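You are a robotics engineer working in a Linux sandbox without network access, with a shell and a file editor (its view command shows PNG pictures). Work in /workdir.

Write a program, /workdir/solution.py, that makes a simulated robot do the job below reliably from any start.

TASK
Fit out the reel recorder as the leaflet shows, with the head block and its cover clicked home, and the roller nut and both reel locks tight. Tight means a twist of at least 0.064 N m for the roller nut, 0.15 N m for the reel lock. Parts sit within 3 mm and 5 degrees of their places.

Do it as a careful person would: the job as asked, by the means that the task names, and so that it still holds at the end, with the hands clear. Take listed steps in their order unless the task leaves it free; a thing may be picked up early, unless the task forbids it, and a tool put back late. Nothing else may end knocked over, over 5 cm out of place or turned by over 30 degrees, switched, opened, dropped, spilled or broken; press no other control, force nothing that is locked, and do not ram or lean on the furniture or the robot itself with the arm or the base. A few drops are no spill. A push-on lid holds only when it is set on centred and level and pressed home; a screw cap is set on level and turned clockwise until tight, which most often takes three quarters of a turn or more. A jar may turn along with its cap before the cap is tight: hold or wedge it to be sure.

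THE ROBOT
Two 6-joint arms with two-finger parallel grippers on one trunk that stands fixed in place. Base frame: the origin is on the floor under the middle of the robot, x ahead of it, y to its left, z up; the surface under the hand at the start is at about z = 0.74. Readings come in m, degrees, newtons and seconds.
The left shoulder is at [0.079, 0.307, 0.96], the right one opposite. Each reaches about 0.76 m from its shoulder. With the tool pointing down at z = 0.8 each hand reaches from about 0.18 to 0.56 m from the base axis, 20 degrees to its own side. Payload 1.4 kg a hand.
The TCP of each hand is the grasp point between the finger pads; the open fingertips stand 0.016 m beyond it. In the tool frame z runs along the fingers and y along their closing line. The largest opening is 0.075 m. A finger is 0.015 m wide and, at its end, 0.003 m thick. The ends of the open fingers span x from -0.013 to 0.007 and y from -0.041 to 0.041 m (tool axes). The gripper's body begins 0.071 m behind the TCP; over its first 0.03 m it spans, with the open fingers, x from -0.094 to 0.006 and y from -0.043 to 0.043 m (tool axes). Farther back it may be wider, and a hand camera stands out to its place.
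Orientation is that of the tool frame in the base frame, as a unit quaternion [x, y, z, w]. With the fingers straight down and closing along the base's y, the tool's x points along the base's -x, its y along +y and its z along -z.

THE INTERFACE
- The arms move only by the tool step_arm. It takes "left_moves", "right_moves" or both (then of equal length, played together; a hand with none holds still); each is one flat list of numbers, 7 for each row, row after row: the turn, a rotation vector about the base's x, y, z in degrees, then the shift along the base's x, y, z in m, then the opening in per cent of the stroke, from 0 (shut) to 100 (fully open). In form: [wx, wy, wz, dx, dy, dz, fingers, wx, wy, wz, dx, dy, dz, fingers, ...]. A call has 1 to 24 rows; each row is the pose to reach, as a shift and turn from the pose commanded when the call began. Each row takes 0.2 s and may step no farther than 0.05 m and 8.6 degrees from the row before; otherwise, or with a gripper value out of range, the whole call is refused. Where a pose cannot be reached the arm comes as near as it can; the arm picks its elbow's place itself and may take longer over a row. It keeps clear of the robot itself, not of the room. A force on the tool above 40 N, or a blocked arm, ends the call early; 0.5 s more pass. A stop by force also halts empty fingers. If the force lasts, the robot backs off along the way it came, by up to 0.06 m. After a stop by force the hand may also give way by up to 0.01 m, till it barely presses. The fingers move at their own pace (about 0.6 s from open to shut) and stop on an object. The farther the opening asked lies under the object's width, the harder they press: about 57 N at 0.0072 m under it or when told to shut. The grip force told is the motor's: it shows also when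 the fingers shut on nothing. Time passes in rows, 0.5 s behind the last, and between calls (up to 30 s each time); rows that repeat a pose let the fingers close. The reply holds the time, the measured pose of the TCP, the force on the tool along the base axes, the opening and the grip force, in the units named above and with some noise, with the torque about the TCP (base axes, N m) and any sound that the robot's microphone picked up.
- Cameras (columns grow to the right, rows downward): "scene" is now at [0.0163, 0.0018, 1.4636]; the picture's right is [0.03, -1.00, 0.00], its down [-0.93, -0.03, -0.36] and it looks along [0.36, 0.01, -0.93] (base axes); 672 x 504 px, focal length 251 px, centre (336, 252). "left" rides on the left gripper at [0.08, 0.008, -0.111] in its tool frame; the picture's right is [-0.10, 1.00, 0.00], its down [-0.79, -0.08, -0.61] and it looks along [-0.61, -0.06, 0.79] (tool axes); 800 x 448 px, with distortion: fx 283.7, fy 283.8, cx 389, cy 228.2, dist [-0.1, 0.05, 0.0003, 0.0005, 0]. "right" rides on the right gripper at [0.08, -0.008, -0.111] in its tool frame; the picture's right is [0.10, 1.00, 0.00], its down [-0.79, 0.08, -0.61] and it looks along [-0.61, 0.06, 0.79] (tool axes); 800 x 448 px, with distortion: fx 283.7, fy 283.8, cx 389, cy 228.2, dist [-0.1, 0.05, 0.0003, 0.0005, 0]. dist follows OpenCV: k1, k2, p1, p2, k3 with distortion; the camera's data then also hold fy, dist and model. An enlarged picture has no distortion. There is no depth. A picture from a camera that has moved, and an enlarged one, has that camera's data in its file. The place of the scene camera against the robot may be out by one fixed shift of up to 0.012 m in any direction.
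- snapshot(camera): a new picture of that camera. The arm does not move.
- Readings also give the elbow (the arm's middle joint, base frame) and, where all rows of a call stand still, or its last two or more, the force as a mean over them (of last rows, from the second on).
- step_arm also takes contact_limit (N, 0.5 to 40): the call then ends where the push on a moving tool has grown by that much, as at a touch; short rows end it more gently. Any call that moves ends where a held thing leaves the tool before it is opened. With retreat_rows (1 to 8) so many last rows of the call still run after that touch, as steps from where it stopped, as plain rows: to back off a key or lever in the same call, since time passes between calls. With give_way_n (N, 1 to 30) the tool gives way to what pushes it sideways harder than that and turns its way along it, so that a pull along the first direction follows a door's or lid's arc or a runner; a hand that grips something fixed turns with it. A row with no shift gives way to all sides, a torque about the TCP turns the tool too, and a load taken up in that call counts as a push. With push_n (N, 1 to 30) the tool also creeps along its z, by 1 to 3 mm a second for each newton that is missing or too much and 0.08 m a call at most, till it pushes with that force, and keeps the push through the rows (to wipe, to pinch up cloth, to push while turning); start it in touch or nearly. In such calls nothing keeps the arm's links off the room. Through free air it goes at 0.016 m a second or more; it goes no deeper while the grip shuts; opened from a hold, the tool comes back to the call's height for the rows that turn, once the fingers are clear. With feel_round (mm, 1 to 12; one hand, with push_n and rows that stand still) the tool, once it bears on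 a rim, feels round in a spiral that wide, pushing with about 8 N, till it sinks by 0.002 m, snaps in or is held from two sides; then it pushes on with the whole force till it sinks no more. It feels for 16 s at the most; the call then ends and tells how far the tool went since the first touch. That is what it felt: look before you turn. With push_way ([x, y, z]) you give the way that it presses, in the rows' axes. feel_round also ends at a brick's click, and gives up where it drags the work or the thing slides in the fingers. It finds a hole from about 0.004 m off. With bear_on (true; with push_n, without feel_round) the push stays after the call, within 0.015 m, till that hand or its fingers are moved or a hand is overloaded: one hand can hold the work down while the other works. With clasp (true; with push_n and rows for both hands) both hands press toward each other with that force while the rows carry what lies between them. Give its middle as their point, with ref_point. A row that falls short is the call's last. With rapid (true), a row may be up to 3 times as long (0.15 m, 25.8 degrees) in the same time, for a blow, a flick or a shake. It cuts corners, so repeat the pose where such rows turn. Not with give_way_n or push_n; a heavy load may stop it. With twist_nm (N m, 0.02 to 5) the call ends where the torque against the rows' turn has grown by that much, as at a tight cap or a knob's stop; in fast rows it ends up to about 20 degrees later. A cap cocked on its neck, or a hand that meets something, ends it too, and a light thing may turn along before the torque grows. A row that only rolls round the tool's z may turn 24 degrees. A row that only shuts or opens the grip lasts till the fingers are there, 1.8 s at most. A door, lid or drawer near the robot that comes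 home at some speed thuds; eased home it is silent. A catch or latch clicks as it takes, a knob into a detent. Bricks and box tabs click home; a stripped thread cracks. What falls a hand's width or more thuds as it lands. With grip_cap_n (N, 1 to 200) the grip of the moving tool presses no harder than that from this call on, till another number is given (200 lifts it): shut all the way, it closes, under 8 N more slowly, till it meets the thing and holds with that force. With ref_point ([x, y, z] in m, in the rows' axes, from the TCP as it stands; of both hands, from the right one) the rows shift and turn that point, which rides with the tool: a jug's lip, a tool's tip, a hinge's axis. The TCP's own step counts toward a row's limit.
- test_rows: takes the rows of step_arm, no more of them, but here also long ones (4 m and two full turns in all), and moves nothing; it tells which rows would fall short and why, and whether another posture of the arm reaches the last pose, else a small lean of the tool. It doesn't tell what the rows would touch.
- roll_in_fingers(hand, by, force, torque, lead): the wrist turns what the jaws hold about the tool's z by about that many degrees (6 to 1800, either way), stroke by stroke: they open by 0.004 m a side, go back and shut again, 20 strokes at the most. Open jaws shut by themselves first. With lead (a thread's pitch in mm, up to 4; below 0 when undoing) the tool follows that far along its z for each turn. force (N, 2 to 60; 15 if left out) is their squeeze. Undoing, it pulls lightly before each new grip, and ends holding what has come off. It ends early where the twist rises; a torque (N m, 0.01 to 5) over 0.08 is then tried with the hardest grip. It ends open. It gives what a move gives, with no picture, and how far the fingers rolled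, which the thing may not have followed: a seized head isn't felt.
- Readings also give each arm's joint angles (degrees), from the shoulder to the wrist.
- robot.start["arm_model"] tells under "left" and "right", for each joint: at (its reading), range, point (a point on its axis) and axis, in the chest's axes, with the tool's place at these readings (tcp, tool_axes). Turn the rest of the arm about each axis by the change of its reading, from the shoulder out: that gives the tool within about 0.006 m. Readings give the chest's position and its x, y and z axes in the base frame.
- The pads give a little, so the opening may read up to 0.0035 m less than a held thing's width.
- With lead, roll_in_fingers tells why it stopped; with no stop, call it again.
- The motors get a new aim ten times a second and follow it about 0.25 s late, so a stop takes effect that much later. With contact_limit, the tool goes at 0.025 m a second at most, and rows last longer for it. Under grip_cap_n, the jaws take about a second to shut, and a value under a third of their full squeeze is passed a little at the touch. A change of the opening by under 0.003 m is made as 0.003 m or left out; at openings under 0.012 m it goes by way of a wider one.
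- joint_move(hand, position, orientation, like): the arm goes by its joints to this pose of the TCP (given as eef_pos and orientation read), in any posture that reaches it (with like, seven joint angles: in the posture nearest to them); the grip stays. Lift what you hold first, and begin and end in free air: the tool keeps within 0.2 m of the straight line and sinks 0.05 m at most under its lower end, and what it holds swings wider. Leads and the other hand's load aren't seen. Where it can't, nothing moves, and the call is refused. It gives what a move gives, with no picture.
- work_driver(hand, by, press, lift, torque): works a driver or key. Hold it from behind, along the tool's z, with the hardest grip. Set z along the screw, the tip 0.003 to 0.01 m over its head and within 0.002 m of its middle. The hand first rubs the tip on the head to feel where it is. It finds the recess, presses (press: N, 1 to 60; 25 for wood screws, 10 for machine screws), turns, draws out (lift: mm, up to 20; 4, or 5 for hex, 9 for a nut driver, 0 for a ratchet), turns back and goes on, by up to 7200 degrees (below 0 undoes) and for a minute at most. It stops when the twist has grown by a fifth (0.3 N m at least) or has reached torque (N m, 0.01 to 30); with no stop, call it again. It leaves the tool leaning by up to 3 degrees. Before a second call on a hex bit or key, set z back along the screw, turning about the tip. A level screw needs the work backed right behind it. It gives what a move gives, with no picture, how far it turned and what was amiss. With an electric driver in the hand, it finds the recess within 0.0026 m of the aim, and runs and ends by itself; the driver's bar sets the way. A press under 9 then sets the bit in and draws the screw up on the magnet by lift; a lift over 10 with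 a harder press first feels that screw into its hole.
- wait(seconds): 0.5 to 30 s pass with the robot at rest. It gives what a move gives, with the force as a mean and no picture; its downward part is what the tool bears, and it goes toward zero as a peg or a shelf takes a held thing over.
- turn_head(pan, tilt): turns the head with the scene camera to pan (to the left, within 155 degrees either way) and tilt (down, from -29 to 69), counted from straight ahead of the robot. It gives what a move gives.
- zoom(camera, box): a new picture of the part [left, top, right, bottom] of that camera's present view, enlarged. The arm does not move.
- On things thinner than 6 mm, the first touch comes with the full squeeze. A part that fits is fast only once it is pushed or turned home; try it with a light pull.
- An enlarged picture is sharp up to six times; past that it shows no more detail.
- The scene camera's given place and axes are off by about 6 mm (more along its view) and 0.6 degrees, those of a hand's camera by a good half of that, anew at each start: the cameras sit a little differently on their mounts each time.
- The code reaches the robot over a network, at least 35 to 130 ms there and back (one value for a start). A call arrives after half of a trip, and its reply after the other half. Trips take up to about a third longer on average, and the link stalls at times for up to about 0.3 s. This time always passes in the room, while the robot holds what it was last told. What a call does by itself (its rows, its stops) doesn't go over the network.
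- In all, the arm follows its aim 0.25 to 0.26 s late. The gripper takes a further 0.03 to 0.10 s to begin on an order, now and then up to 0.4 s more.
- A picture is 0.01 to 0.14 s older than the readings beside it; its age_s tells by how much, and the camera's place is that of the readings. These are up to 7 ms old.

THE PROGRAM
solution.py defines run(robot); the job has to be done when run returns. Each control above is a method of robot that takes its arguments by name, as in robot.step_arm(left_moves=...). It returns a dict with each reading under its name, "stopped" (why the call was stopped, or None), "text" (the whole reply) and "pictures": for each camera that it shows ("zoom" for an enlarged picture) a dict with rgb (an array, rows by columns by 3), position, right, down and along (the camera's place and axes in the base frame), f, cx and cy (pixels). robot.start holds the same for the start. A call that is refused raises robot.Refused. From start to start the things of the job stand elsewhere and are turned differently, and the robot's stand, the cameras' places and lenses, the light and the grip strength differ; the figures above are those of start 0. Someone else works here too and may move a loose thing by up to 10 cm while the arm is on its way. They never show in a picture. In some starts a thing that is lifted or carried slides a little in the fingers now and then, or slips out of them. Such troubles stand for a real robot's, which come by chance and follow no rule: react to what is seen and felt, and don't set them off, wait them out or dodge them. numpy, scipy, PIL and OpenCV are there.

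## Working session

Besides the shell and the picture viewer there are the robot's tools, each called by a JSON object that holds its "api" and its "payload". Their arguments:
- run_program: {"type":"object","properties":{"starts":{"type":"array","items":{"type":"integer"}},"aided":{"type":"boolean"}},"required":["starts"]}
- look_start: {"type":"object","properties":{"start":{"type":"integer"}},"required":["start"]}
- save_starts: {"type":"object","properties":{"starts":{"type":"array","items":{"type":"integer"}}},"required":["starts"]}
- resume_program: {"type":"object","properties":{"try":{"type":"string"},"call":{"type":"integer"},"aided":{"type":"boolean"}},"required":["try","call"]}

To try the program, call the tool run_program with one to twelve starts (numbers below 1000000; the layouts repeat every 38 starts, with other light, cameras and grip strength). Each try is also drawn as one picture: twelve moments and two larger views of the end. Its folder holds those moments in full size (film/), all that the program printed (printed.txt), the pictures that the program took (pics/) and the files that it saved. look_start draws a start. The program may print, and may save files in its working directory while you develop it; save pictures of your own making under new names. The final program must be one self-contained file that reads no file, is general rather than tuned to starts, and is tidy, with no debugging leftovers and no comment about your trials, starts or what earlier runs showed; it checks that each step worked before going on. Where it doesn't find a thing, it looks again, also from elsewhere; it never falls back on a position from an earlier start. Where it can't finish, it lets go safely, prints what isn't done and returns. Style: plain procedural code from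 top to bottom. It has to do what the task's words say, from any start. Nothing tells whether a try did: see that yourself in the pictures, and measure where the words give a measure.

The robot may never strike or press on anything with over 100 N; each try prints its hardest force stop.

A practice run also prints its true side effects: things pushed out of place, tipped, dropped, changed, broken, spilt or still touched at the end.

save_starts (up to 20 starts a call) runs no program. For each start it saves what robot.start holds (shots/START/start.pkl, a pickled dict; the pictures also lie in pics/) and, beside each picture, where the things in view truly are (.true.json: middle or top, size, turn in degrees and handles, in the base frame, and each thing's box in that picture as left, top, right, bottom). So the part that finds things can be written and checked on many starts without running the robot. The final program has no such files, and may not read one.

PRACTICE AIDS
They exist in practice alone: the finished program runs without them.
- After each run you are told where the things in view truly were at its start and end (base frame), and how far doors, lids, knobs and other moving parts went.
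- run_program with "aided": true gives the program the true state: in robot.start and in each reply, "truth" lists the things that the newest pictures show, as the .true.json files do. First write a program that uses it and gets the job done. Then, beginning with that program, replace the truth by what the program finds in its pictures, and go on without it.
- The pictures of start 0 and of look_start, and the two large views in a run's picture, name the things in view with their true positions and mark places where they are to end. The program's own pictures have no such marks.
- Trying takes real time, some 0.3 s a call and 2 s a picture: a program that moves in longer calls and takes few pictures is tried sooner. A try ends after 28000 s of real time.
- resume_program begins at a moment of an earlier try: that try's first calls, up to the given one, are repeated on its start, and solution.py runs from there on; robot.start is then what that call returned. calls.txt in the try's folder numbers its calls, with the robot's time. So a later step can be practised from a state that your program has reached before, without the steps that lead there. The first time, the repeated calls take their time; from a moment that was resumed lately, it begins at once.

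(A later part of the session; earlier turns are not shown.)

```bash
            fit = max(fit, other, key=lambda each: each.share - 0.05 * (each is other))
    note("  held", round(fit.share, 2), fit.count, tw(inv(guess) @ fit.pose))  # DEV
    if fit.share > 0.45:
        arm.holding = arm.mount @ fit.pose
    return fit.share > 0.45


def has_part(arm):
    """Whether the fingers are still as far apart as the part is wide."""
    return abs(arm.opening - arm.hold.width) < 0.005


def take_hold(job, arm, pose, hold, force):
    """Closes the fingers on a part that stands at this pose."""
    arm.hold = hold
    straight(job, arm, pose @ hold.tool, 0.008)
    settle(job, arm, pose, inv(hold.tool), (0.0015, 0.0015, 1.5 * DEG, hold.slack))
    arm.holding = inv(hold.tool)
    arm.holding[[0, 2], 3] = (inv(tool_pose(arm)) @ pose)[[0, 2], 3]
    grip(job, arm, 0, grip_cap_n=force)
    trace(job, arm, "gripped")  # DEV
    return has_part(arm)


def let_go(job, arm, rise=0.035):
    arm.held = None
    grip(job, arm, max(arm.hold.opening, arm.opening + 0.008))
    straight(job, arm, shift(0, 0, rise) @ tool_pose(arm), 0.012)
    rest(job)


def pick_up(job, part, plan):
    """Takes a part from the table.  Where it is not found, or is lost, its place becomes unknown."""
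    arm, hold, part.pose = plan.arm, plan.hold, plan.pose
    make_room(job, arm)
    arm.fingers = 100 * hold.opening / STROKE
    travel(job, arm, shift(0, 0, 0.05) @ part.pose @ hold.tool)
    rest(job)
    for reach in (0.02, 0.005):
        if not see_lying(job, arm, part, reach):
            part.pose = None
            return False
        if abs(wrap(heading(part.pose) - heading(plan.pose))) > 30 * DEG:
            return False
        if reach > 0.01:
            above = shift(0, 0, part.kind.height - part.kind.low + 0.005) @ part.pose
            straight(job, arm, above @ hold.tool)
            settle(job, arm, above, inv(hold.tool), (0.002, 0.003, 1.5 * DEG, hold.slack))
    lying, part.pose = part.pose, None
    if take_hold(job, arm, lying, hold, 30):
        arm.held = part
        straight(job, arm, shift(0, 0, 0.025) @ tool_pose(arm))
        rest(job)
        if has_part(arm) and see_held(job, arm, look(job, arm)):
            return True
        straight(job, arm, shift(0, 0, -0.025) @ tool_pose(arm))
    let_go(job, arm)
    return False


def set_down(job, arm, spot):
    """Stands the held part on the table."""
    part = arm.held
    travel(job, arm, shift(0, 0, 0.02) @ spot @ inv(arm.holding))
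    rest(job)
    if has_part(arm):
        see_held(job, arm, look(job, arm))
        straight(job, arm, shift(0, 0, -0.004) @ spot @ inv(arm.holding), 0.005, down=1.5)
        part.pose = upright(*held_pose(arm)[:2, 3], job.table, heading(held_pose(arm)))
    let_go(job, arm)


# ---------------------------------------------------------------- putting a part on its pin

def feel_for_pin(job, arm, top, first, steps):
    """Lowers the part onto the pin's top, and rubs it to and fro, a little farther out each time, till it sinks."""
    slopes = jacobian(arm, arm.angles, top[:3, 3])[:3]
    across, slant = slopes[:, 0] / norm(slopes[:, 0]), slopes[:2, 1] / slopes[2, 1]
    out = np.array([across[1], -across[0], 0])
    settle(job, arm, shift(*slant * 0.004, 0.004) @ shift(*out * first) @ top, arm.holding, (0.0007, 0.002, 1.2 * DEG, arm.hold.slack / 2), slant)
    start = arm.angles + [0, (top[2, 3] - 0.001 - held_pose(arm)[2, 3]) / slopes[2, 1], 0, 0, 0, 0]
    follow(job, arm, [start], 0.003)
    start[1], drag, ahead, touch = max(start[1], arm.angles[1]), 1.0, 0.0, None
    for step in range(-1, steps):
        side, miss = (0 if step < 0 else (-1) ** step), (top - held_pose(arm))[:3, 3]
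        ahead += np.clip(miss @ out + first + 0.0009 * step, 0, 0.0015) * (step > 0)
        aim, sense = start.copy(), np.array([side, 1, 0, np.sign(slopes[:, 3] @ out) * (ahead > 0), 0, 0])
        aim[0] = arm.angles[0] + abs(side) * (miss @ across + side * 0.0038) / norm(slopes[:, 0])
        aim[3] += ahead / (slopes[:, 3] @ out)
        aim[1] -= (aim[3] - start[3]) * slopes[2, 3] / slopes[2, 1]
        aim += bearing(arm, start, side * drag * across - [0, 0, 3]) + lead_for(start, sense)
        send(job, arm, list(np.linspace(arm.aim, aim, 6)[1:]) + [aim] * 2)
        off = (held_pose(arm) - top)[:3, 3]
        note("  feel", step, "out %.1f across %.1f h %.1f drag %.1f" % (off @ out / MM, off @ across / MM, off[2] / MM, drag))  # DEV
        if touch is None:
            touch, start[1] = off[2], arm.angles[1]
        if off[2] < max(-0.0035, touch - 0.0025):
            return True
        if side:
            drag = float(np.clip(drag + 400 * (0.0035 - side * off @ across), 0, 3))
    return False


def press_home(job, arm, part, seat, least=14):
    """Slides the held part down its pin and presses it on, harder and harder, till it is down or clicks."""
    goal = shift(0, 0, THREAD_TURNS * part.lead) @ seat
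    goal = goal @ turn("z", heading(inv(goal) @ held_pose(arm)) * part.kind.round) @ inv(arm.holding)
    job.clicked = False
    straight(job, arm, goal, 0.004, down=2)
    angles = within_reach(arm, goal, LEAST_BEND / 2)
    if part.clicks:
        arm.fingers = 0.0
        send(job, arm, [arm.aim] * 3, grip_cap_n=200)
    for force in (6,) if part.lead else (8, 14, 20, 26, 32, 38, 44):
        done = press(job, arm, angles, force)
        note("  press", force, tw(inv(goal @ arm.holding) @ held_pose(arm)), job.clicked)  # DEV
        if not done or (job.clicked if part.clicks else force >= least and (tool_pose(arm) - goal)[2, 3] < 0.002):
            break
    press(job, arm, angles, 0)
    part.clicked = part.clicked or job.clicked
    rest(job)


def see_seat(job, arm, view, spin, reach=0.0):
    """Where the seat lies by the deck in this picture, which also goes into the calibration if it was searched for."""
    fit = sight_deck(job, view, reach, held_blockers(arm))
    if fit and reach:
        calibrate(job, arm, view, fit)
    return view.pose @ fit.pose @ spin if fit else None


def bring_over_seat(job, arm, part):
    """Carries the part to above its pin; gives the seat as it is to be taken, in the recorder's frame and as seen."""
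    for attempt in range(2):
        seats, unlike = seat_options(job, part)
        costs = pose_costs(job, arm, seats @ arm.hold.tool, arm.hold.opening, obstacles(job, part), 0.035) + unlike
        spin = inv(job.recorder) @ seats[costs.argmin()]
        make_room(job, arm)
        travel(job, arm, job.recorder @ shift(0, 0, part.pin - spin[2, 3] + 0.025) @ spin @ inv(arm.holding))
        rest(job)
        view = look(job, arm)
        if not has_part(arm) or not see_held(job, arm, view):
            return spin, None
        seat = see_seat(job, arm, view, spin, 0.015)
        if seat is not None:
            return spin, seat
        if attempt == 0:
            follow_recorder(job)
    return spin, job.recorder @ spin


def put_on(job, arm, part):
    """Gets the held part onto its pin and presses it down."""
    spin, seat = bring_over_seat(job, arm, part)
    if seat is None:
        return False
    rise = part.pin - part.seat[2, 3]
    for attempt, (first, steps) in enumerate(((-0.0003, 3), (-0.002, 6), (-0.004, 10), (0.0, 7), (-0.002, 6))):
        straight(job, arm, seat @ shift(0, 0, rise + 0.006) @ inv(arm.holding), 0.008)
        rest(job)
        view = look(job, arm)
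        if not has_part(arm) or attempt == 0 and not see_held(job, arm, view):
            return False
        seen = see_seat(job, arm, view, spin)
        seat = seat if seen is None else seen
        sank = feel_for_pin(job, arm, seat @ shift(0, 0, rise), first, steps)
        for pressed in (False, True)[sank:]:
            if pressed:
                press_home(job, arm, part, seat)
            view = look(job, arm)
            see_held(job, arm, view)
            seen = see_seat(job, arm, view, spin)
            lying = inv(seat if seen is None else seen) @ held_pose(arm)
            note("ENTRY", part.name, attempt, sank, pressed, tw(lying), "over top", round((lying[2, 3] - rise) / MM, 1))  # DEV
            if lying[2, 3] > rise - 0.003:
                break
            if pressed and norm(lying[:2, 3]) < 0.005:
                part.seat = spin @ turn("z", heading(lying) * part.kind.round)
                return True
        ray = (held_pose(arm) - view.pose)[:3, 3]
        arm.holding = inv(tool_pose(arm)) @ shift(*ray * np.clip(rise - lying[2, 3], -0.004, 0.004) / ray[2]) @ held_pose(arm)
    return False


def see_fitted(job, arm, part):
    """Where a part that was let go stands against its seat, and where the seat is; None if it is not on its pin."""
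    view, rise = look(job, arm), part.pin - part.seat[2, 3]
    seat = inv(view.pose) @ job.recorder @ part.seat
    part.seated = False
    others = placed(deck_shape(job), inv(view.pose) @ job.recorder, True)
    deck = sight_deck(job, view, 0.01, placed(plain_shape(part.kind), seat @ shift(0, 0, THREAD_TURNS * part.lead / 2), True))
    seat, play = (deck.pose @ part.seat, 0.0003) if deck else (seat, 0.002)
    close = enlarge(job, arm.hand, view, apply(view.pose @ seat, box_corners(part.kind, 0.012)))
    fits = [refine([close], part.kind.shape, seat @ shift(0, 0, height), [play, play, 0.004, 0.02, 0.02, 0.1 if part.kind.period else 1e-4],
                   view.hand + others, (4, 3, 2, 1.5, 1, 0.6, 0.4)) for height in np.arange(0, rise + 0.001, 0.0025)]
    fit = max(fits, key=lambda each: each.share)
    note("FITTED", part.name, round(fit.share, 2), fit.count, tw(inv(seat) @ fit.pose), part.clicked)  # DEV
    part.seated = fit.share > 0.4
    return SimpleNamespace(seat=view.pose @ seat, height=(inv(seat) @ fit.pose)[2, 3]) if part.seated else None


def press_again(job, arm, part, seen):
    """Takes a part that is not home by the same hold, and presses it harder."""
    if take_hold(job, arm, seen.seat @ shift(0, 0, seen.height), arm.hold, 30):
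        press_home(job, arm, part, seen.seat, 26)
    let_go(job, arm)


# ---------------------------------------------------------------- screwing

def swing(job, arm, axis, tool, first, last, drop=0.0, **options):
    """Turns the tool round an upright axis from one heading to another."""
    shares = np.linspace(0, 1, int(abs(first - last) / (5 * DEG)) + 2)[1:]
    poses = np.array([shift(0, 0, -drop * share) @ axis @ turn("z", first + (last - first) * share) @ tool for share in shares])
    return follow(job, arm, within_reach(arm, poses, LEAST_BEND / 2), **options)


def screw_down(job, part):
    """Turns a nut down stroke by stroke, till a fresh grip cannot turn it with well over the twist asked for."""
    plan = plan_strokes(job, part)
    if plan is None:
        return False
    arm, hold, first, last = plan.arm, plan.hold, plan.first, plan.first - plan.span
    note("STROKES", arm.hand, round(hold.pitch / DEG), round(plan.span / DEG), round(plan.cost, 1))  # DEV
    make_room(job, arm)
    arm.fingers = 100 * hold.opening / STROKE
    travel(job, arm, job.recorder @ part.seat @ shift(0, 0, 0.03) @ turn("z", first) @ hold.tool)
    rest(job)
    seen = see_fitted(job, arm, part)
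    if seen is None:
        return False
    turned, stalls = 0.0, 0
    while stalls < 2 and turned < (THREAD_TURNS + 2.5) * 2 * math.pi:
        axis = upright(*seen.seat[:3, 3], heading(seen.seat)) @ shift(0, 0, max(0.0, seen.height - part.lead * turned / (2 * math.pi)))
        if not take_hold(job, arm, axis @ turn("z", first), hold, 25):
            break
        begin = first + wrap(heading(inv(axis) @ tool_pose(arm) @ inv(hold.tool)) - first)
        free = swing(job, arm, axis, hold.tool, begin, last, part.lead * plan.span / (2 * math.pi), down=2, twist_nm=1.5 * part.torque)
        end = (first + last) / 2 + wrap(heading(inv(axis) @ tool_pose(arm) @ inv(hold.tool)) - (first + last) / 2)
        turned += begin - end
        stalls = 0 if free else stalls + 1 if begin - end < 20 * DEG else 1
        note("  stroke", free, "turned %.0f total %.0f" % ((begin - end) / DEG, turned / DEG), job.reply[arm.hand + "_ft_torque"], job.reply["stopped"])  # DEV
        grip(job, arm, hold.opening - 0.004)
        if stalls < 2:
            swing(job, arm, axis, hold.tool, end, first)
    let_go(job, arm)
    seen = see_fitted(job, arm, part)
    return stalls >= 2 and seen is not None and seen.height < 0.0025
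E
cat > src/j_job.py <<'E'


# ---------------------------------------------------------------- the job

def set_up(robot):
    job = SimpleNamespace(robot=robot, reply=robot.start, arms=[make_arm(robot.start, hand) for hand in HANDS], table=TABLE_HEIGHT,
                          recorder=None, leaflet=None, scene_fix=np.eye(4), calibration=np.zeros(21), clicked=False)
    job.parts = [SimpleNamespace(name=name, kind=KINDS[name], seat=shift(*np.array(seat) * MM), pin=pin * MM, lead=lead * MM, torque=torque,
                                 clicks=name.startswith("head"), pose=None, seated=False, clicked=False, done=False)
                 for name, seat, pin, lead, torque in STEPS]
    for arm in job.arms:
        fit_mount(arm, prepare(robot.start["pictures"][arm.hand]))
    return job


def choose_twin(job, part):
    """Of two like parts, takes for this seat the one that makes both moves easier."""
    twin = next((other for other in loose_parts(job) if other is not part and other.kind is part.kind and other.pose is not None), None)
    if twin:
        before = plan_move(job, part).cost + plan_move(job, twin).cost
        part.pose, twin.pose = twin.pose, part.pose
        if plan_move(job, part).cost + plan_move(job, twin).cost > before:
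            part.pose, twin.pose = twin.pose, part.pose


def bring(job, part):
    """One go at getting a part from the table onto its pin; gives the arm that did it."""
    if part.pose is None and not find_again(job, part):
        return None
    choose_twin(job, part)
    plan = plan_move(job, part)
    note("PLAN", part.name, plan.arm.hand, round(plan.hold.pitch / DEG), round(plan.cost, 1), plan.stop is not None, "call", job.robot.n)  # DEV
    if not np.isfinite(plan.cost) or not pick_up(job, part, plan):
        return None
    if plan.stop is not None:
        set_down(job, plan.arm, plan.stop)
    elif put_on(job, plan.arm, part):
        let_go(job, plan.arm)
        return plan.arm
    else:
        put_back(job, plan.arm, plan.pose)
    return None


def put_back(job, arm, spot):
    if has_part(arm):
        set_down(job, arm, upright(*spot[:2, 3], job.table, heading(spot)))
    else:
        let_go(job, arm)


def make_fast(job, arm, part):
    """Screws a part on its pin tight, or sees to it that it is home."""
    if part.lead:
        part.seated = True
        return any(part.seated and screw_down(job, part) for _ in range(3))
    for attempt in range(3):
        seen = see_fitted(job, arm, part)
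        if seen is None or seen.height < 0.0015 * (attempt + 1) and (part.clicked or not part.clicks):
            return seen is not None
        if attempt < 2:
            press_again(job, arm, part, seen)
    return False


def install(job, part):
    for _ in range(7):
        arm = bring(job, part)
        if arm and make_fast(job, arm, part):
            return True
        if part.seated:
            break
    return False


def do_steps(job):
    if not survey_furniture(job) or not calibrate_arms(job):
        print("The recorder or its leaflet was not found.")
        return
    survey_parts(job, job.parts)
    corners = [part.pose[:2, 3] for part in job.parts if part.pose is not None]
    job.ground = ConvexHull(np.vstack(corners + [recorder_body(job)[0].points[:, :2]])).equations
    for part in job.parts:
        part.done = install(job, part)
        report(job, part)  # DEV
        if not part.done:
            return


def run(robot):
    robot = Counter(robot)  # DEV
    job = set_up(robot)
    do_steps(job)
    for arm in job.arms:
        park(job, arm)
    undone = [part.name for part in job.parts if not part.done]
    print("Not done: " + ", ".join(undone) if undone else "All parts are fitted.")
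E
python3 - <<'E'
s=open('/workdir/src/a_geometry.py').read()
s=s.replace("RELAY_COST = 7.0\n","RELAY_COST = 7.0\nTABLE_HEIGHT = 0.74\nHEAD_POSES = ((7, 58), (-8, 62), (22, 55), (7, 48), (7, 68))\n")
open('/workdir/src/a_geometry.py','w').write(s)
s=open('/workdir/src/g_planning.py').read()
s=s.replace("width=width, pitch=pitch,\n","width=width, pitch=pitch, slack=(1.5 if kind.period else 8) * DEG,\n")
s=s.replace('''def obstacles(job, but=None):
''','''def obstacles(job, but=None):
    if job.recorder is None or job.leaflet is None:
        return []
''')
open('/workdir/src/g_planning.py','w').write(s)
s=open('/workdir/devlib.txt').read()
s=s.replace("calibration=np.zeros(21),parts=[])","calibration=np.zeros(21),parts=[],clicked=False,scene_fix=np.eye(4))").replace("lead=lead,torque=torque,pose=P,seated=False)","lead=lead*MM,torque=torque,pose=P,seated=False,clicks=name.startswith('head'),clicked=False,done=False)")
s=s.replace("if r['stopped'] or options or 'sound' in r['text'] or tag!='send': extra=' '.join(l for l in r['text'].split('\\n') if not l.startswith(('left_','right_','chest','head pan','clock')))[:420]",
"extra=' '.join(l for l in r['text'].split('\\n') if not l.startswith(('left_','right_','chest','head pan','clock','left joints','right joints','stops so')))[:420]")
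s+='''
def report(job,part):
    note('STEP',part.name,part.done,'call',job.robot.n,'t',job.reply['clock'],'cpu',round(time.process_time()))
    try: pickle.dump({k:v for k,v in vars(job).items() if k not in('robot','reply')},open(f'job_{job.robot.n}.pkl','wb'))
    except Exception as e: note('pickle',e)
'''
open('/workdir/devlib.txt','w').write(s)
E
cd /workdir && python3 build.py dev && python3 -m pyflakes solution.py 2>/dev/null | head; python3 -c "import core"; sed -i 's/job=SimpleNamespace(table=0.74); top=top_view(job,\[w\]+z)/job=SimpleNamespace(table=0.74,recorder=None,parts=[]); top=top_view(job,[w]+z)/; s/find_recorder(job,top)/find_recorder(job,w)/; s/F=find_parts(job,top,n)/F=sorted([(a,c) for a,b,c in find_parts(job,top,KINDS[n])],key=lambda x:-x[0])/' tmp/sv4.py; cd tmp; python3 sv4.py 38 54 56
```

```text
recorder [np.float64(0.41), np.float64(0.2), np.float64(1.0), np.float64(0.24)]
leaflet [np.float64(1.0), np.float64(1.0), np.float64(1.0), np.float64(1.0), np.float64(0.54), np.float64(0.54)]
38 rec [16.89  9.23  4.03  0.06 -0.09 -0.09] leaflet [655.63   9.04 -89.09] 1.4
   roller 0.95[4,0] 0.88[5,-0] 0.02 | roller 0.99[3,0] 0.29 0.19 0.17 0.13 | er nut 0.95[5,-0] 0.45 0.43 0.31 0.05 | l lock 0.86[5,0] 0.83[2,0] 0.59 0.24 0.05 |  block 0.97[5,1] |  cover 0.97[4,1] 0.30 0.25 0.19 0.04 | d reel 0.96[2,-2] | e reel 0.96[7,-2] 9.1
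recorder [np.float64(0.9), np.float64(0.44), np.float64(0.21), np.float64(0.15), np.float64(0.22), np.float64(0.14)]
leaflet [np.float64(0.87), np.float64(0.88), np.float64(0.87), np.float64(0.88), np.float64(0.57), np.float64(0.54)]
54 rec [-4.25  0.13 -5.02 -0.09 -0.04 -0.44] leaflet [597.86 119.46 -89.74] 1.4
   roller 0.95[3,-0] 0.87[2,-0] 0.02 | roller 0.98[6,-0] 0.59 0.43 0.32 0.22 | er nut 0.91[1,0] 0.43 0.42 0.41 0.37 | l lock 0.96[2,-0] 0.86[2,-0] 0.61 0.29 0.26 |  block 0.90[6,-180] |  cover 0.91[2,0] 0.37 0.31 0.27 0.04 | d reel 0.92[1,-3] | e reel 0.95[2,3] 9.2
recorder [np.float64(0.59), np.float64(0.23), np.float64(0.9), np.float64(0.22), np.float64(0.13), np.float64(0.14)]
leaflet [np.float64(0.67), np.float64(0.65), np.float64(0.62), np.float64(0.64), np.float64(0.45), np.float64(0.38)]
56 rec [-9.75 -2.08 -8.5   0.14  0.15  0.2 ] leaflet [627.3   11.41 -90.33] 1.5
   roller 0.90[7,0] 0.87[6,0] 0.02 | roller 0.99[11,0] 0.47 0.47 0.27 0.19 | er nut 0.87[5,0] 0.46 0.44 0.39 0.06 | l lock 0.96[6,-0] 0.94[5,0] 0.53 0.20 0.04 |  block 0.98[6,-0] |  cover 0.72[9,0] 0.30 0.29 0.10 0.07 | d reel 0.95[8,-2] | e reel 0.95[5,3] 9.1
```

{"api": "run_program", "payload": {"starts": [40,51,54,49]}}

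```text
start 40: the program ran to its end; ended at 1781 s after 1329 calls; force stops 0; side effects: none; picture: runs/013_start40/film.png
truly, at the start (base frame, m): reel recorder middle [0.361, 0.02, 0.79], turned -90.0 degrees; guide roller middle [0.265, 0.331, 0.748], turned -139.0 degrees; guide roller middle [0.456, -0.426, 0.748], turned -131.0 degrees; rubber pinch roller middle [0.335, 0.402, 0.746], turned 122.0 degrees; red tape reel middle [0.441, -0.24, 0.746], turned -58.0 degrees; empty blue reel middle [0.42, 0.258, 0.746], turned -96.0 degrees; head block middle [0.535, 0.401, 0.749], turned -86.0 degrees; head cover middle [0.363, -0.51, 0.756], turned 48.0 degrees; reel lock middle [0.542, 0.193, 0.749], turned 113.0 degrees; reel lock middle [0.633, -0.391, 0.749], turned -51.0 degrees
truly, at the end (base frame, m): reel recorder middle [0.361, 0.02, 0.79], turned -90.0 degrees; guide roller middle [0.299, 0.136, 0.822], turned 176.0 degrees; guide roller middle [0.299, -0.097, 0.822], turned -68.0 degrees; rubber pinch roller middle [0.335, 0.402, 0.746], turned 122.0 degrees; red tape reel middle [0.441, -0.24, 0.746], turned -58.0 degrees; empty blue reel middle [0.42, 0.258, 0.746], turned -96.0 degrees; head block middle [0.294, 0.048, 0.826], turned -90.0 degrees; head cover middle [0.324, -0.517, 0.756], turned 43.0 degrees; roller nut middle [0.545, -0.436, 0.747], turned -168.0 degrees; reel lock middle [0.542, 0.193, 0.749], turned 113.0 degrees; reel lock middle [0.633, -0.391, 0.749], turned -51.0 degrees
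Not done: head cover, pinch roller, roller nut, red reel, blue reel, reel lock, reel lock

start 51: the program ran to its end; ended at 179 s after 157 calls; force stops 0; side effects: none; picture: runs/013_start51/film.png
truly, at the start (base frame, m): reel recorder middle [0.351, 0.026, 0.79], turned -2.0 degrees; guide roller middle [0.648, 0.423, 0.748], turned -3.0 degrees; guide roller middle [0.205, -0.444, 0.748], turned -160.0 degrees; rubber pinch roller middle [0.571, 0.371, 0.746], turned 152.0 degrees; red tape reel middle [0.374, -0.219, 0.746], turned -88.0 degrees; empty blue reel middle [0.329, 0.277, 0.746], turned 44.0 degrees; head block middle [0.49, 0.403, 0.749], turned -90.0 degrees; head cover middle [0.339, -0.385, 0.756], turned -71.0 degrees; roller nut middle [0.459, -0.386, 0.747], turned 124.0 degrees; reel lock middle [0.554, 0.286, 0.749], turned 54.0 degrees; reel lock middle [0.498, -0.317, 0.749], turned 68.0 degrees
truly, at the end (base frame, m): reel recorder middle [0.351, 0.026, 0.79], turned -2.0 degrees; guide roller middle [0.648, 0.423, 0.748], turned -3.0 degrees; guide roller middle [0.205, -0.444, 0.748], turned -160.0 degrees; rubber pinch roller middle [0.571, 0.371, 0.746], turned 152.0 degrees; red tape reel middle [0.374, -0.219, 0.746], turned -88.0 degrees; empty blue reel middle [0.329, 0.277, 0.746], turned 44.0 degrees; head block middle [0.49, 0.403, 0.749], turned -90.0 degrees; head cover middle [0.339, -0.385, 0.756], turned -71.0 degrees; roller nut middle [0.459, -0.386, 0.747], turned 124.0 degrees; reel lock middle [0.554, 0.286, 0.749], turned 54.0 degrees; reel lock middle [0.498, -0.317, 0.749], turned 68.0 degrees
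Not done: guide roller, guide roller, head block, head cover, pinch roller, roller nut, red reel, blue reel, reel lock, reel lock

start 54: the program ran to its end; ended at 303 s after 241 calls; force stops 0; side effects: none; picture: runs/013_start54/film.png
truly, at the start (base frame, m): reel recorder middle [0.35, 0.022, 0.79], turned -85.0 degrees; guide roller middle [0.343, 0.392, 0.748], turned -1.0 degrees; guide roller middle [0.557, -0.162, 0.748], turned 158.0 degrees; rubber pinch roller middle [0.548, 0.489, 0.746], turned 83.0 degrees; red tape reel middle [0.423, -0.238, 0.746], turned -76.0 degrees; empty blue reel middle [0.393, 0.282, 0.746], turned -173.0 degrees; head block middle [0.538, 0.365, 0.749], turned 42.0 degrees; head cover middle [0.354, -0.468, 0.756], turned -109.0 degrees; roller nut middle [0.454, -0.376, 0.747], turned -172.0 degrees; reel lock middle [0.267, 0.238, 0.749], turned 93.0 degrees; reel lock middle [0.21, -0.18, 0.749], turned -32.0 degrees
truly, at the end (base frame, m): reel recorder middle [0.35, 0.022, 0.79], turned -85.0 degrees; guide roller middle [0.278, 0.133, 0.822], turned -54.0 degrees; guide roller middle [0.556, -0.162, 0.748], turned 157.0 degrees; rubber pinch roller middle [0.548, 0.489, 0.746], turned 83.0 degrees; red tape reel middle [0.423, -0.238, 0.746], turned -76.0 degrees; empty blue reel middle [0.393, 0.282, 0.746], turned -173.0 degrees; head block middle [0.538, 0.365, 0.749], turned 42.0 degrees; head cover middle [0.354, -0.468, 0.756], turned -109.0 degrees; roller nut middle [0.454, -0.376, 0.747], turned -172.0 degrees; reel lock middle [0.267, 0.238, 0.749], turned 93.0 degrees; reel lock middle [0.21, -0.18, 0.749], turned -32.0 degrees
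Not done: guide roller, head block, head cover, pinch roller, roller nut, red reel, blue reel, reel lock, reel lock

start 49: the program ran to its end; ended at 1565 s after 1013 calls; force stops 1, the hardest at 58 N; side effects: none; picture: runs/013_start49/film.png
truly, at the start (base frame, m): reel recorder middle [0.399, 0.161, 0.79], turned 2.0 degrees; guide roller middle [0.324, 0.645, 0.748], turned 111.0 degrees; guide roller middle [0.501, -0.311, 0.748], turned -90.0 degrees; rubber pinch roller middle [0.335, 0.34, 0.746], turned 67.0 degrees; red tape reel middle [0.509, -0.138, 0.746], turned -94.0 degrees; empty blue reel middle [0.492, 0.371, 0.746], turned -101.0 degrees; head block middle [0.226, 0.518, 0.749], turned -174.0 degrees; head cover middle [0.253, -0.138, 0.756], turned 3.0 degrees; roller nut middle [0.533, 0.001, 0.747], turned -109.0 degrees; reel lock middle [0.521, 0.508, 0.749], turned -127.0 degrees; reel lock middle [0.372, -0.124, 0.749], turned 20.0 degrees
truly, at the end (base frame, m): reel recorder middle [0.41, 0.143, 0.79], turned 10.0 degrees; guide roller middle [0.509, 0.112, 0.818], turned 3.0 degrees; guide roller middle [0.307, 0.061, 0.822], turned -46.0 degrees; rubber pinch roller middle [0.335, 0.34, 0.746], turned 67.0 degrees; red tape reel middle [0.566, -0.153, 0.746], turned -89.0 degrees; empty blue reel middle [0.492, 0.371, 0.746], turned -101.0 degrees; head block middle [0.226, 0.518, 0.749], turned -174.0 degrees; head cover middle [0.253, -0.138, 0.756], turned 3.0 degrees; roller nut middle [0.533, 0.001, 0.747], turned -109.0 degrees; reel lock middle [0.521, 0.508, 0.749], turned -127.0 degrees; reel lock middle [0.372, -0.124, 0.749], turned 20.0 degrees
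Not done: guide roller, head block, head cover, pinch roller, roller nut, red reel, blue reel, reel lock, reel lock
```

```bash
cd /workdir && cat > lg.sh <<'E'
#!/bin/bash
# lg.sh RUN_START [pattern]
d=$(ls -d /workdir/runs/$(printf %03d $((10#${1%_*})))_start${1#*_})
grep -E "${2:-^[A-Z]|^found|lying}" $d/log.txt | sed 's/np.float64//g' | cut -c1-${W:-170}
E
chmod +x lg.sh; ./lg.sh 13_51 | head -40; echo; ./lg.sh 13_54 '^[A-Z]|lying|held' | head -50
```

```text
CALIB left [ 0.12 -0.97  1.86  1.4  -1.42  1.98] [ 0.05 -0.03  1.37] 1.0 [342.06  32.21 810.     0.     0.    -2.18]
CALIB right [ 2.31 -0.1  -0.19 -1.85  0.39  0.02] [-0.2   0.33  1.38] 0.98 [348.79  36.24 810.     0.     0.    -0.55]
found pinch roller 1.0 [562.05 391.96  -0.  ]
found head block 0.98 [480.06 421.43 -88.08]
found roller nut 0.96 [ 467.63 -372.45    0.  ]
found reel lock 0.95 [ 505.62 -303.26    0.  ]
found blue reel 0.95 [319.59 288.82  48.14]
found head cover 0.95 [ 347.83 -374.59  110.33]
found red reel 0.94 [ 378.4  -207.75   91.41]
found guide roller 0.89 [ 214.5  -437.63   -0.  ]
found reel lock 0.88 [547.34 305.57  -0.  ]
found guide roller 0.86 [638.72 447.15  -0.  ]
PLAN guide roller right 0 1.2 False call 44
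  lying guide roller [(0.05)] 148 match 0.01 [ 19.15 -11.57  -0.47  -0.02   0.04  -0.  ] z 0.7395
found pinch roller 1.0 [562.05 391.97  -0.  ]
found head block 0.98 [480.06 421.43 -88.09]
found roller nut 0.96 [ 467.68 -372.41    0.  ]
found blue reel 0.96 [319.6  288.82  42.74]
found reel lock 0.95 [ 505.63 -303.26    0.  ]
found head cover 0.95 [ 347.83 -374.59  110.33]
found red reel 0.94 [ 378.4  -207.75   91.43]
found guide roller 0.88 [ 214.5  -437.63   -0.  ]
found reel lock 0.87 [547.34 305.58  -0.  ]
found guide roller 0.84 [638.72 447.15  -0.  ]
PLAN guide roller right 0 1.2 False call 62
  lying guide roller [(0.06)] 136 match 0.01 [ 20.08 -19.54   0.07   0.01   0.01   0.  ] z 0.7401
found pinch roller 1.0 [562.05 391.96  -0.  ]
found roller nut 0.98 [ 467.67 -372.41    0.  ]
found head block 0.98 [480.06 421.43 -88.09]
found blue reel 0.96 [319.59 288.82  48.2 ]
found reel lock 0.95 [ 505.62 -303.27    0.  ]
found head cover 0.95 [ 347.83 -374.59  110.33]
found red reel 0.94 [ 378.4  -207.75   91.42]
found guide roller 0.88 [ 214.51 -437.62   -0.  ]
found reel lock 0.87 [547.34 305.58  -0.  ]
found guide roller 0.86 [638.72 447.16  -0.  ]
PLAN guide roller right 0 1.2 False call 80
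  lying guide roller [(0.08)] 124 match 0.01 [ 22.9  -21.26   0.25   0.02  -0.     0.  ] z 0.7402
found pinch roller 1.0 [562.05 391.96  -0.  ]
found head block 0.98 [480.06 421.43 -88.09]

CALIB left [ 0.67 -0.41  0.66 -0.47  0.42 -1.01] [-0.02  0.04  2.13] 0.95 [351.96  22.03 810.     0.     0.   -86.13]
CALIB right [ 0.33 -0.73  1.02 -0.36  1.76 -1.94] [0.03 0.2  0.66] 0.98 [350.37  19.38 810.     0.     0.   -86.34]
PLAN guide roller left 0 1.1 False call 44
  lying guide roller [(0.93)] 158 match 0.51 [ 3.06  7.96  0.01  0.3  -0.25 -0.  ] z 0.74
  lying guide roller [(0.84)] 281 match 0.09 [ 0.86 -0.34 -0.54  0.87  0.52  0.  ] z 0.7395
  held 0.88 213 [-0.06 -0.1  -0.65  0.68 -0.45 -0.  ]
  held 0.86 215 [-0.    0.18  0.25  0.35  0.64  0.  ]
  held 0.88 215 [ 0.09  0.09  0.14 -0.18 -0.68  0.  ]
  held 0.94 216 [ 0.    0.08  0.05  0.41 -0.11 -0.  ]
ENTRY guide roller 0 False False [ 0.95 -0.8  21.4   0.07 -0.85  1.77] over top 1.4
  held 0.89 217 [-0.01  0.82  1.32 -0.49  0.76  0.  ]
ENTRY guide roller 1 True True [-0.16  1.06  1.04 -0.17  1.14  1.33] over top -19.0
FITTED guide roller 0.87 235 [-0.28  0.49  0.07 -0.61 -0.19  0.  ] False
STEP guide roller True call 95 t 131.6 cpu 15
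PLAN guide roller right 0 2.3 False call 95
  lying guide roller [(0.85)] 153 match 0.09 [ 1.26 -0.08 -4.93 -0.18 -0.18 -0.  ] z 0.7351
  lying guide roller [(0.87)] 300 match 0.0 [ 0.49  2.51  6.18 -0.18 -0.1   0.  ] z 0.7412
PLAN guide roller right 0 2.3 False call 121
  lying guide roller [(0.79)] 154 match 0.08 [ 1.46  0.88 -4.31 -0.15  0.36 -0.  ] z 0.7357
  lying guide roller [(0.86)] 295 match 0.01 [-0.24  0.32  3.84 -0.2   0.01 -0.  ] z 0.7395
PLAN guide roller right 0 2.3 False call 143
  lying guide roller [(0.84)] 153 match 0.31 [ 1.16  0.18 -4.17 -0.3   0.    0.  ] z 0.7358
  lying guide roller [(0.86)] 297 match 0.0 [-0.19  1.55  4.04 -0.24 -0.62 -0.  ] z 0.7399
PLAN guide roller right 0 2.3 False call 165
  lying guide roller [(0.82)] 155 match 0.12 [ 1.44  1.08 -3.99 -0.17 -0.    0.  ] z 0.736
  lying guide roller [(0.84)] 295 match 0.01 [-0.37  0.22  3.39 -0.33 -0.51 -0.  ] z 0.7394
PLAN guide roller right 0 2.3 False call 187
  lying guide roller [(0.79)] 155 match 0.18 [ 1.62  1.19 -4.17 -0.22 -0.02 -0.  ] z 0.7358
  lying guide roller [(0.85)] 294 match 0.01 [-0.49  0.51  3.99 -0.1  -0.01 -0.  ] z 0.7398
PLAN guide roller right 0 2.3 False call 209
  lying guide roller [(0.81)] 154 match 0.15 [ 1.19  1.51 -3.94 -0.19  0.1  -0.  ] z 0.7361
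  lying guide roller [(0.68)] 284 match 0.02 [ 0.76 -1.1  -0.94  0.3  -0.23 -0.  ] z 0.7351
PLAN guide roller right 0 2.3 False call 232
  lying guide roller [(0.91)] 157 match 0.13 [ 1.    3.1   0.15 -0.08  0.42 -0.  ] z 0.7402
  lying guide roller [(0.86)] 287 match 0.02 [ 0.19 -0.48 -0.52 -0.18 -0.15 -0.  ] z 0.7396
STEP guide roller False call 239 t 296.2 cpu 73
```

```bash
cd /workdir && ./lg.sh 13_40 '^[A-Z]|lying' | head -60; echo; ./lg.sh 13_49 '^[A-Z]|lying|stopped' | head -50
```

```text
CALIB left [ 0.18 -0.64  1.35  1.23 -1.02 -1.14] [ 0.09 -0.07  3.15] 1.0 [352.98  21.86 810.    -0.    -0.   -90.15]
CALIB right [-0.26 -0.4   1.13  0.84 -0.16  2.21] [-0.01  0.27  2.91] 0.97 [354.11  21.61 810.     0.     0.   -89.58]
PLAN guide roller left 0 1.2 False call 44
  lying guide roller [(0.91)] 159 match 0.24 [-2.28  5.03  0.83  0.34 -0.41  0.  ] z 0.7408
  lying guide roller [(0.86)] 291 match 0.06 [-0.47  0.22 -0.    0.78 -0.13  0.  ] z 0.7408
ENTRY guide roller 0 False False [ 2.49 -1.34 21.14  0.26 -0.29  1.29] over top 1.1
ENTRY guide roller 1 False False [-2.44  1.9  21.08  0.97  0.18  2.5 ] over top 1.1
ENTRY guide roller 2 False False [-1.27  0.22 20.79  0.7  -1.06 -1.84] over top 0.8
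ENTRY guide roller 3 True True [ 0.09  0.48  0.9  -0.27  1.02  0.55] over top -19.1
FITTED guide roller 0.91 233 [-0.03  0.33  0.63  0.16  0.31  0.  ] False
STEP guide roller True call 131 t 185.1 cpu 15
PLAN guide roller right 0 1.2 False call 131
  lying guide roller [(0.89)] 159 match 0.7 [ 1.07  6.48  1.28 -0.17  0.05  0.  ] z 0.7413
  lying guide roller [(0.9)] 288 match 0.26 [-2.45  0.45 -0.86  0.31  0.32 -0.  ] z 0.7404
ENTRY guide roller 0 True True [ 0.51  0.23 -1.63 -0.18 -0.24  2.34] over top -21.6
FITTED guide roller 0.92 232 [ 0.13  0.5  -0.8   0.45  0.94 -0.  ] False
STEP guide roller True call 169 t 230.4 cpu 17
PLAN head block left 6 1.9 False call 169
  lying head block [(1.0), (0.83)] 342 match 0.88 [ 2.53 -0.39  2.    0.51  0.33 -0.3 ] z 0.742
  lying head block [(0.98), (0.8)] 593 match 0.96 [-0.28 -0.75  0.09 -0.07  0.46  0.12] z 0.7421
ENTRY head block 0 True True [-0.39 -0.23  0.53 -0.02  0.11  0.42] over top -11.5
FITTED head block 0.98 520 [-0.35 -0.43  1.29 -0.15 -0.03 -0.08] True
STEP head block True call 209 t 281.3 cpu 20
PLAN head cover right 0 1.8 False call 209
  lying head cover [(0.94)] 323 match 0.79 [-0.77  8.42 -2.21  0.08  0.34 -0.13] z 0.7378
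  lying head cover [(0.94)] 466 match 0.97 [-2.07 -0.13 -0.02  0.5   0.84 -0.36] z 0.7378
ENTRY head cover 0 True True [-5.29  4.24  5.19 -0.28 -0.8  -0.22] over top -19.3
ENTRY head cover 1 True True [-4.72  5.92  5.57  0.15  0.82 -0.13] over top -18.9
ENTRY head cover 2 True True [-4.18  5.71  5.8   0.71 -0.79 -0.04] over top -18.7
ENTRY head cover 3 True True [-3.07  5.    6.22  0.2   1.05 -0.29] over top -18.3
ENTRY head cover 4 True True [-4.12  5.52  5.56  0.31 -0.02  0.3 ] over top -18.9
PLAN head cover right 0 1.8 False call 352
  lying head cover [(0.94)] 331 match 0.9 [-0.61  1.08 -1.34  0.28  0.38 -0.14] z 0.7387
  lying head cover [(0.93)] 469 match 0.9 [ 0.41 -0.99  0.37  0.24  0.39 -0.  ] z 0.739
ENTRY head cover 0 True True [-5.78  4.99  5.8   0.33 -0.91 -0.46] over top -18.7
ENTRY head cover 1 True True [-2.07  5.63  6.16  1.16 -0.81 -0.03] over top -18.3
ENTRY head cover 2 True True [-3.28  5.73  6.39  0.94  1.07  0.09] over top -18.1
ENTRY head cover 3 True True [-2.58  5.63  5.82  0.57 -0.82  0.14] over top -18.7
ENTRY head cover 4 True True [-3.59  6.02  5.72  0.46  1.09  0.08] over top -18.8
PLAN head cover right 0 1.8 False call 516
  lying head cover [(0.94)] 332 match 0.82 [-1.59  0.17 -1.49  0.22  0.52 -0.1 ] z 0.7385
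  lying head cover [(0.93)] 470 match 0.89 [-0.15 -0.35  0.88  0.21  0.35 -0.04] z 0.7394
ENTRY head cover 0 True True [-5.29  2.1   5.81  0.05 -0.76 -0.14] over top -18.7
ENTRY head cover 1 True True [-3.02  5.8   6.64  1.9   0.46  0.06] over top -17.9
ENTRY head cover 2 True True [-4.18  5.72  5.72  0.42 -0.86 -0.02] over top -18.8
ENTRY head cover 3 True True [-2.44  5.91  6.3   0.95  1.19  0.11] over top -18.2
ENTRY head cover 4 True True [-3.17  5.74  5.9   0.68 -0.8   0.11] over top -18.6
PLAN head cover right 0 1.8 False call 680
  lying head cover [(0.94)] 332 match 0.87 [-2.01  0.37 -1.76  0.26  0.58 -0.18] z 0.7382
  lying head cover [(0.93)] 471 match 0.89 [0.15 0.31 0.79 0.26 0.36 0.03] z 0.739
ENTRY head cover 0 True True [-6.31  5.35  6.38  1.2   0.81 -0.31] over top -18.1
ENTRY head cover 1 True True [-4.45  5.75  5.69  0.67 -0.81 -0.06] over top -18.8
ENTRY head cover 2 True True [-3.98  5.83  6.14  0.86  0.9  -0.05] over top -18.4
ENTRY head cover 3 True True [-1.39  5.21  5.7  -0.19 -0.84  0.5 ] over top -18.8
ENTRY head cover 4 True True [-5.75  6.01  6.29  1.12  1.17  0.04] over top -18.2
PLAN head cover right 0 1.8 False call 844
  lying head cover [(0.94)] 333 match 0.84 [-2.04  1.36 -1.38  0.35  0.56 -0.06] z 0.7386
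  lying head cover [(0.93)] 465 match 0.97 [ 1.53 -0.82  0.19  0.31  0.53  0.19] z 0.7388
ENTRY head cover 0 True True [-5.18  4.83  5.81  1.13 -0.83 -0.36] over top -18.7
ENTRY head cover 1 True True [-2.19  5.74  6.69  1.41  1.1   0.11] over top -17.8

CALIB left [ 0.71 -0.72  1.11  1.09 -1.2  -1.64] [0.02 0.01 1.51] 0.97 [392.12 165.08 810.     0.     0.     2.07]
CALIB right [ 2.63  0.17 -1.13 -1.96  2.15  2.32] [-0.24  0.31  0.91] 0.95 [397.42 173.78 810.     0.     0.     4.37]
PLAN guide roller right 6 2.2 False call 45
  lying guide roller [(0.67)] 150 match 0.55 [ 0.3   2.22 -5.15  0.03  0.05  0.  ] z 0.7349
  lying guide roller [(0.59)] 285 match 0.27 [-1.08 -1.65 -0.93  0.29 -0.21 -0.  ] z 0.7339
ENTRY guide roller 0 True True [  1.32  11.29  -3.25 -20.1   -0.19  -0.27] over top -23.3
ENTRY guide roller 1 True True [  5.4   13.28   3.14 -11.41  -1.02   0.57] over top -16.9
[121 t202 r send5] p [279.54 102.45 829.06] lag [-0.2  15.97 -4.76 -5.91 -0.91 -0.07] F [4.7, 6.3, 4.3] op 21.6  stopped in row 5 (right hand): the arm was blocked (hand 
ENTRY guide roller 2 True True [  4.69  13.43   2.32 -14.6   -0.06   2.61] over top -17.7
ENTRY guide roller 3 True True [  4.63  13.37   2.23 -14.5   -0.27   2.63] over top -17.8
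ENTRY guide roller 4 True True [  4.65  13.36   2.29 -14.59   0.07   2.58] over top -17.7
[178 t248 r send18] p [292.17  79.   833.53] lag [-48.42  13.48  -9.45  -3.67  26.8   -1.49] F [-6.3, -5.6, -0.8] op 21.6  stopped in row 9 (right hand): the arm was bloc
PLAN guide roller right 6 2.2 False call 189
  lying guide roller [(0.0)] 143 match 0.0 [ 0.  0.  0.  0. -0.  0.] z 0.74
PLAN guide roller right 6 2.2 False call 207
  lying guide roller [(0.95)] 151 match 0.46 [-0.4   5.47  1.21 -0.04  0.48  0.  ] z 0.7412
  lying guide roller [(0.88)] 274 match 0.2 [-1.69 -0.76 -1.24  0.1   0.44 -0.  ] z 0.74
ENTRY guide roller 0 True True [ 8.34 -8.15 -1.33 -2.07  2.72  8.07] over top -21.3
ENTRY guide roller 1 True True [  2.96 -12.04  -0.78  -1.65   3.     5.17] over top -20.8
ENTRY guide roller 2 True True [13.58 -8.2  -5.04 -1.45  2.11  9.34] over top -25.0
ENTRY guide roller 3 True True [  4.87 -10.97  -1.76   2.2    3.41   5.04] over top -21.8
ENTRY guide roller 4 True True [ 7.41 -9.5  -1.7   1.19  2.28  6.39] over top -21.7
PLAN guide roller right 6 2.2 False call 354
  lying guide roller [(0.98)] 149 match 0.54 [-1.75 -0.04  0.38 -0.03  0.57  0.  ] z 0.7404
  lying guide roller [(0.89)] 276 match 0.22 [ 0.34 -0.39 -1.06  0.28  0.22 -0.  ] z 0.7393
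ENTRY guide roller 0 True True [ 9.4  -6.44 -1.32  1.56  3.8   8.6 ] over top -21.3
ENTRY guide roller 1 True True [-11.15 -11.32  -0.02  -2.13   6.38   3.72] over top -20.0
ENTRY guide roller 2 True True [ 9.39 -7.26 -1.19 -0.26  2.78  7.35] over top -21.2
ENTRY guide roller 3 True True [ 7.89 -9.27 -1.07 -1.11  2.95  6.88] over top -21.1
ENTRY guide roller 4 True True [ 8.92 -8.47 -1.2  -1.17  2.69  6.37] over top -21.2
PLAN guide roller right 6 2.2 False call 501
  lying guide roller [(0.98)] 146 match 0.74 [ 7.45 -1.59 -0.32  0.02  0.69 -0.  ] z 0.7397
  lying guide roller [(0.88)] 274 match 0.23 [ 1.05 -0.41 -0.96  0.38  0.48 -0.  ] z 0.7387
ENTRY guide roller 0 True True [10.68 -6.37 -0.91 -1.27  2.87  9.46] over top -20.9
ENTRY guide roller 1 True True [ -5.53 -14.71  -1.91  15.49   6.47   4.03] over top -21.9
ENTRY guide roller 2 True True [18.15 -0.72  0.62  1.21  1.23  5.95] over top -19.4
ENTRY guide roller 3 True True [ -3.43 -15.52  -1.09   6.48   4.92   0.35] over top -21.1
ENTRY guide roller 4 True True [ -3.7  -17.79  -1.31   0.16   5.46  -1.91] over top -21.3
PLAN guide roller right 6 2.3 False call 646
  lying guide roller [(0.97)] 145 match 0.9 [-1.57 -7.71  0.46 -0.02  0.65 -0.  ] z 0.7405
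  lying guide roller [(0.88)] 271 match 0.3 [ 0.68 -0.62 -1.45  0.4   0.38 -0.  ] z 0.739
ENTRY guide roller 0 True True [-1.33 -0.82 -0.04  0.1   4.02  7.11] over top -20.0
FITTED guide roller 0.85 228 [ 0.05  0.11  0.62  0.8  -0.31 -0.  ] False
STEP guide roller True call 706 t 1099.7 cpu 42
PLAN guide roller left 12 2.5 False call 706
  lying guide roller [(0.57)] 145 match 0.97 [ -5.87 -11.68  -2.13   0.38  -0.16   0.  ] z 0.7379
  lying guide roller [(0.54)] 283 match 0.38 [ 0.86 -3.16 -1.26 -0.01  0.12  0.  ] z 0.7366
ENTRY guide roller 0 True True [-0.42  8.17 -5.94 -1.68  4.84 -1.04] over top -25.9
ENTRY guide roller 1 False False [-7.38  2.13 14.24 -8.15 -3.72  0.53] over top -5.8
[767 t1195 l send5] p [528.18 113.82 833.38] lag [ 0.16  6.08 -0.73  1.37  0.62 -0.  ] F [5.2, -1.6, 2.2] op 7.2  stopped in row 4 (left hand): the force on the tool pass
```

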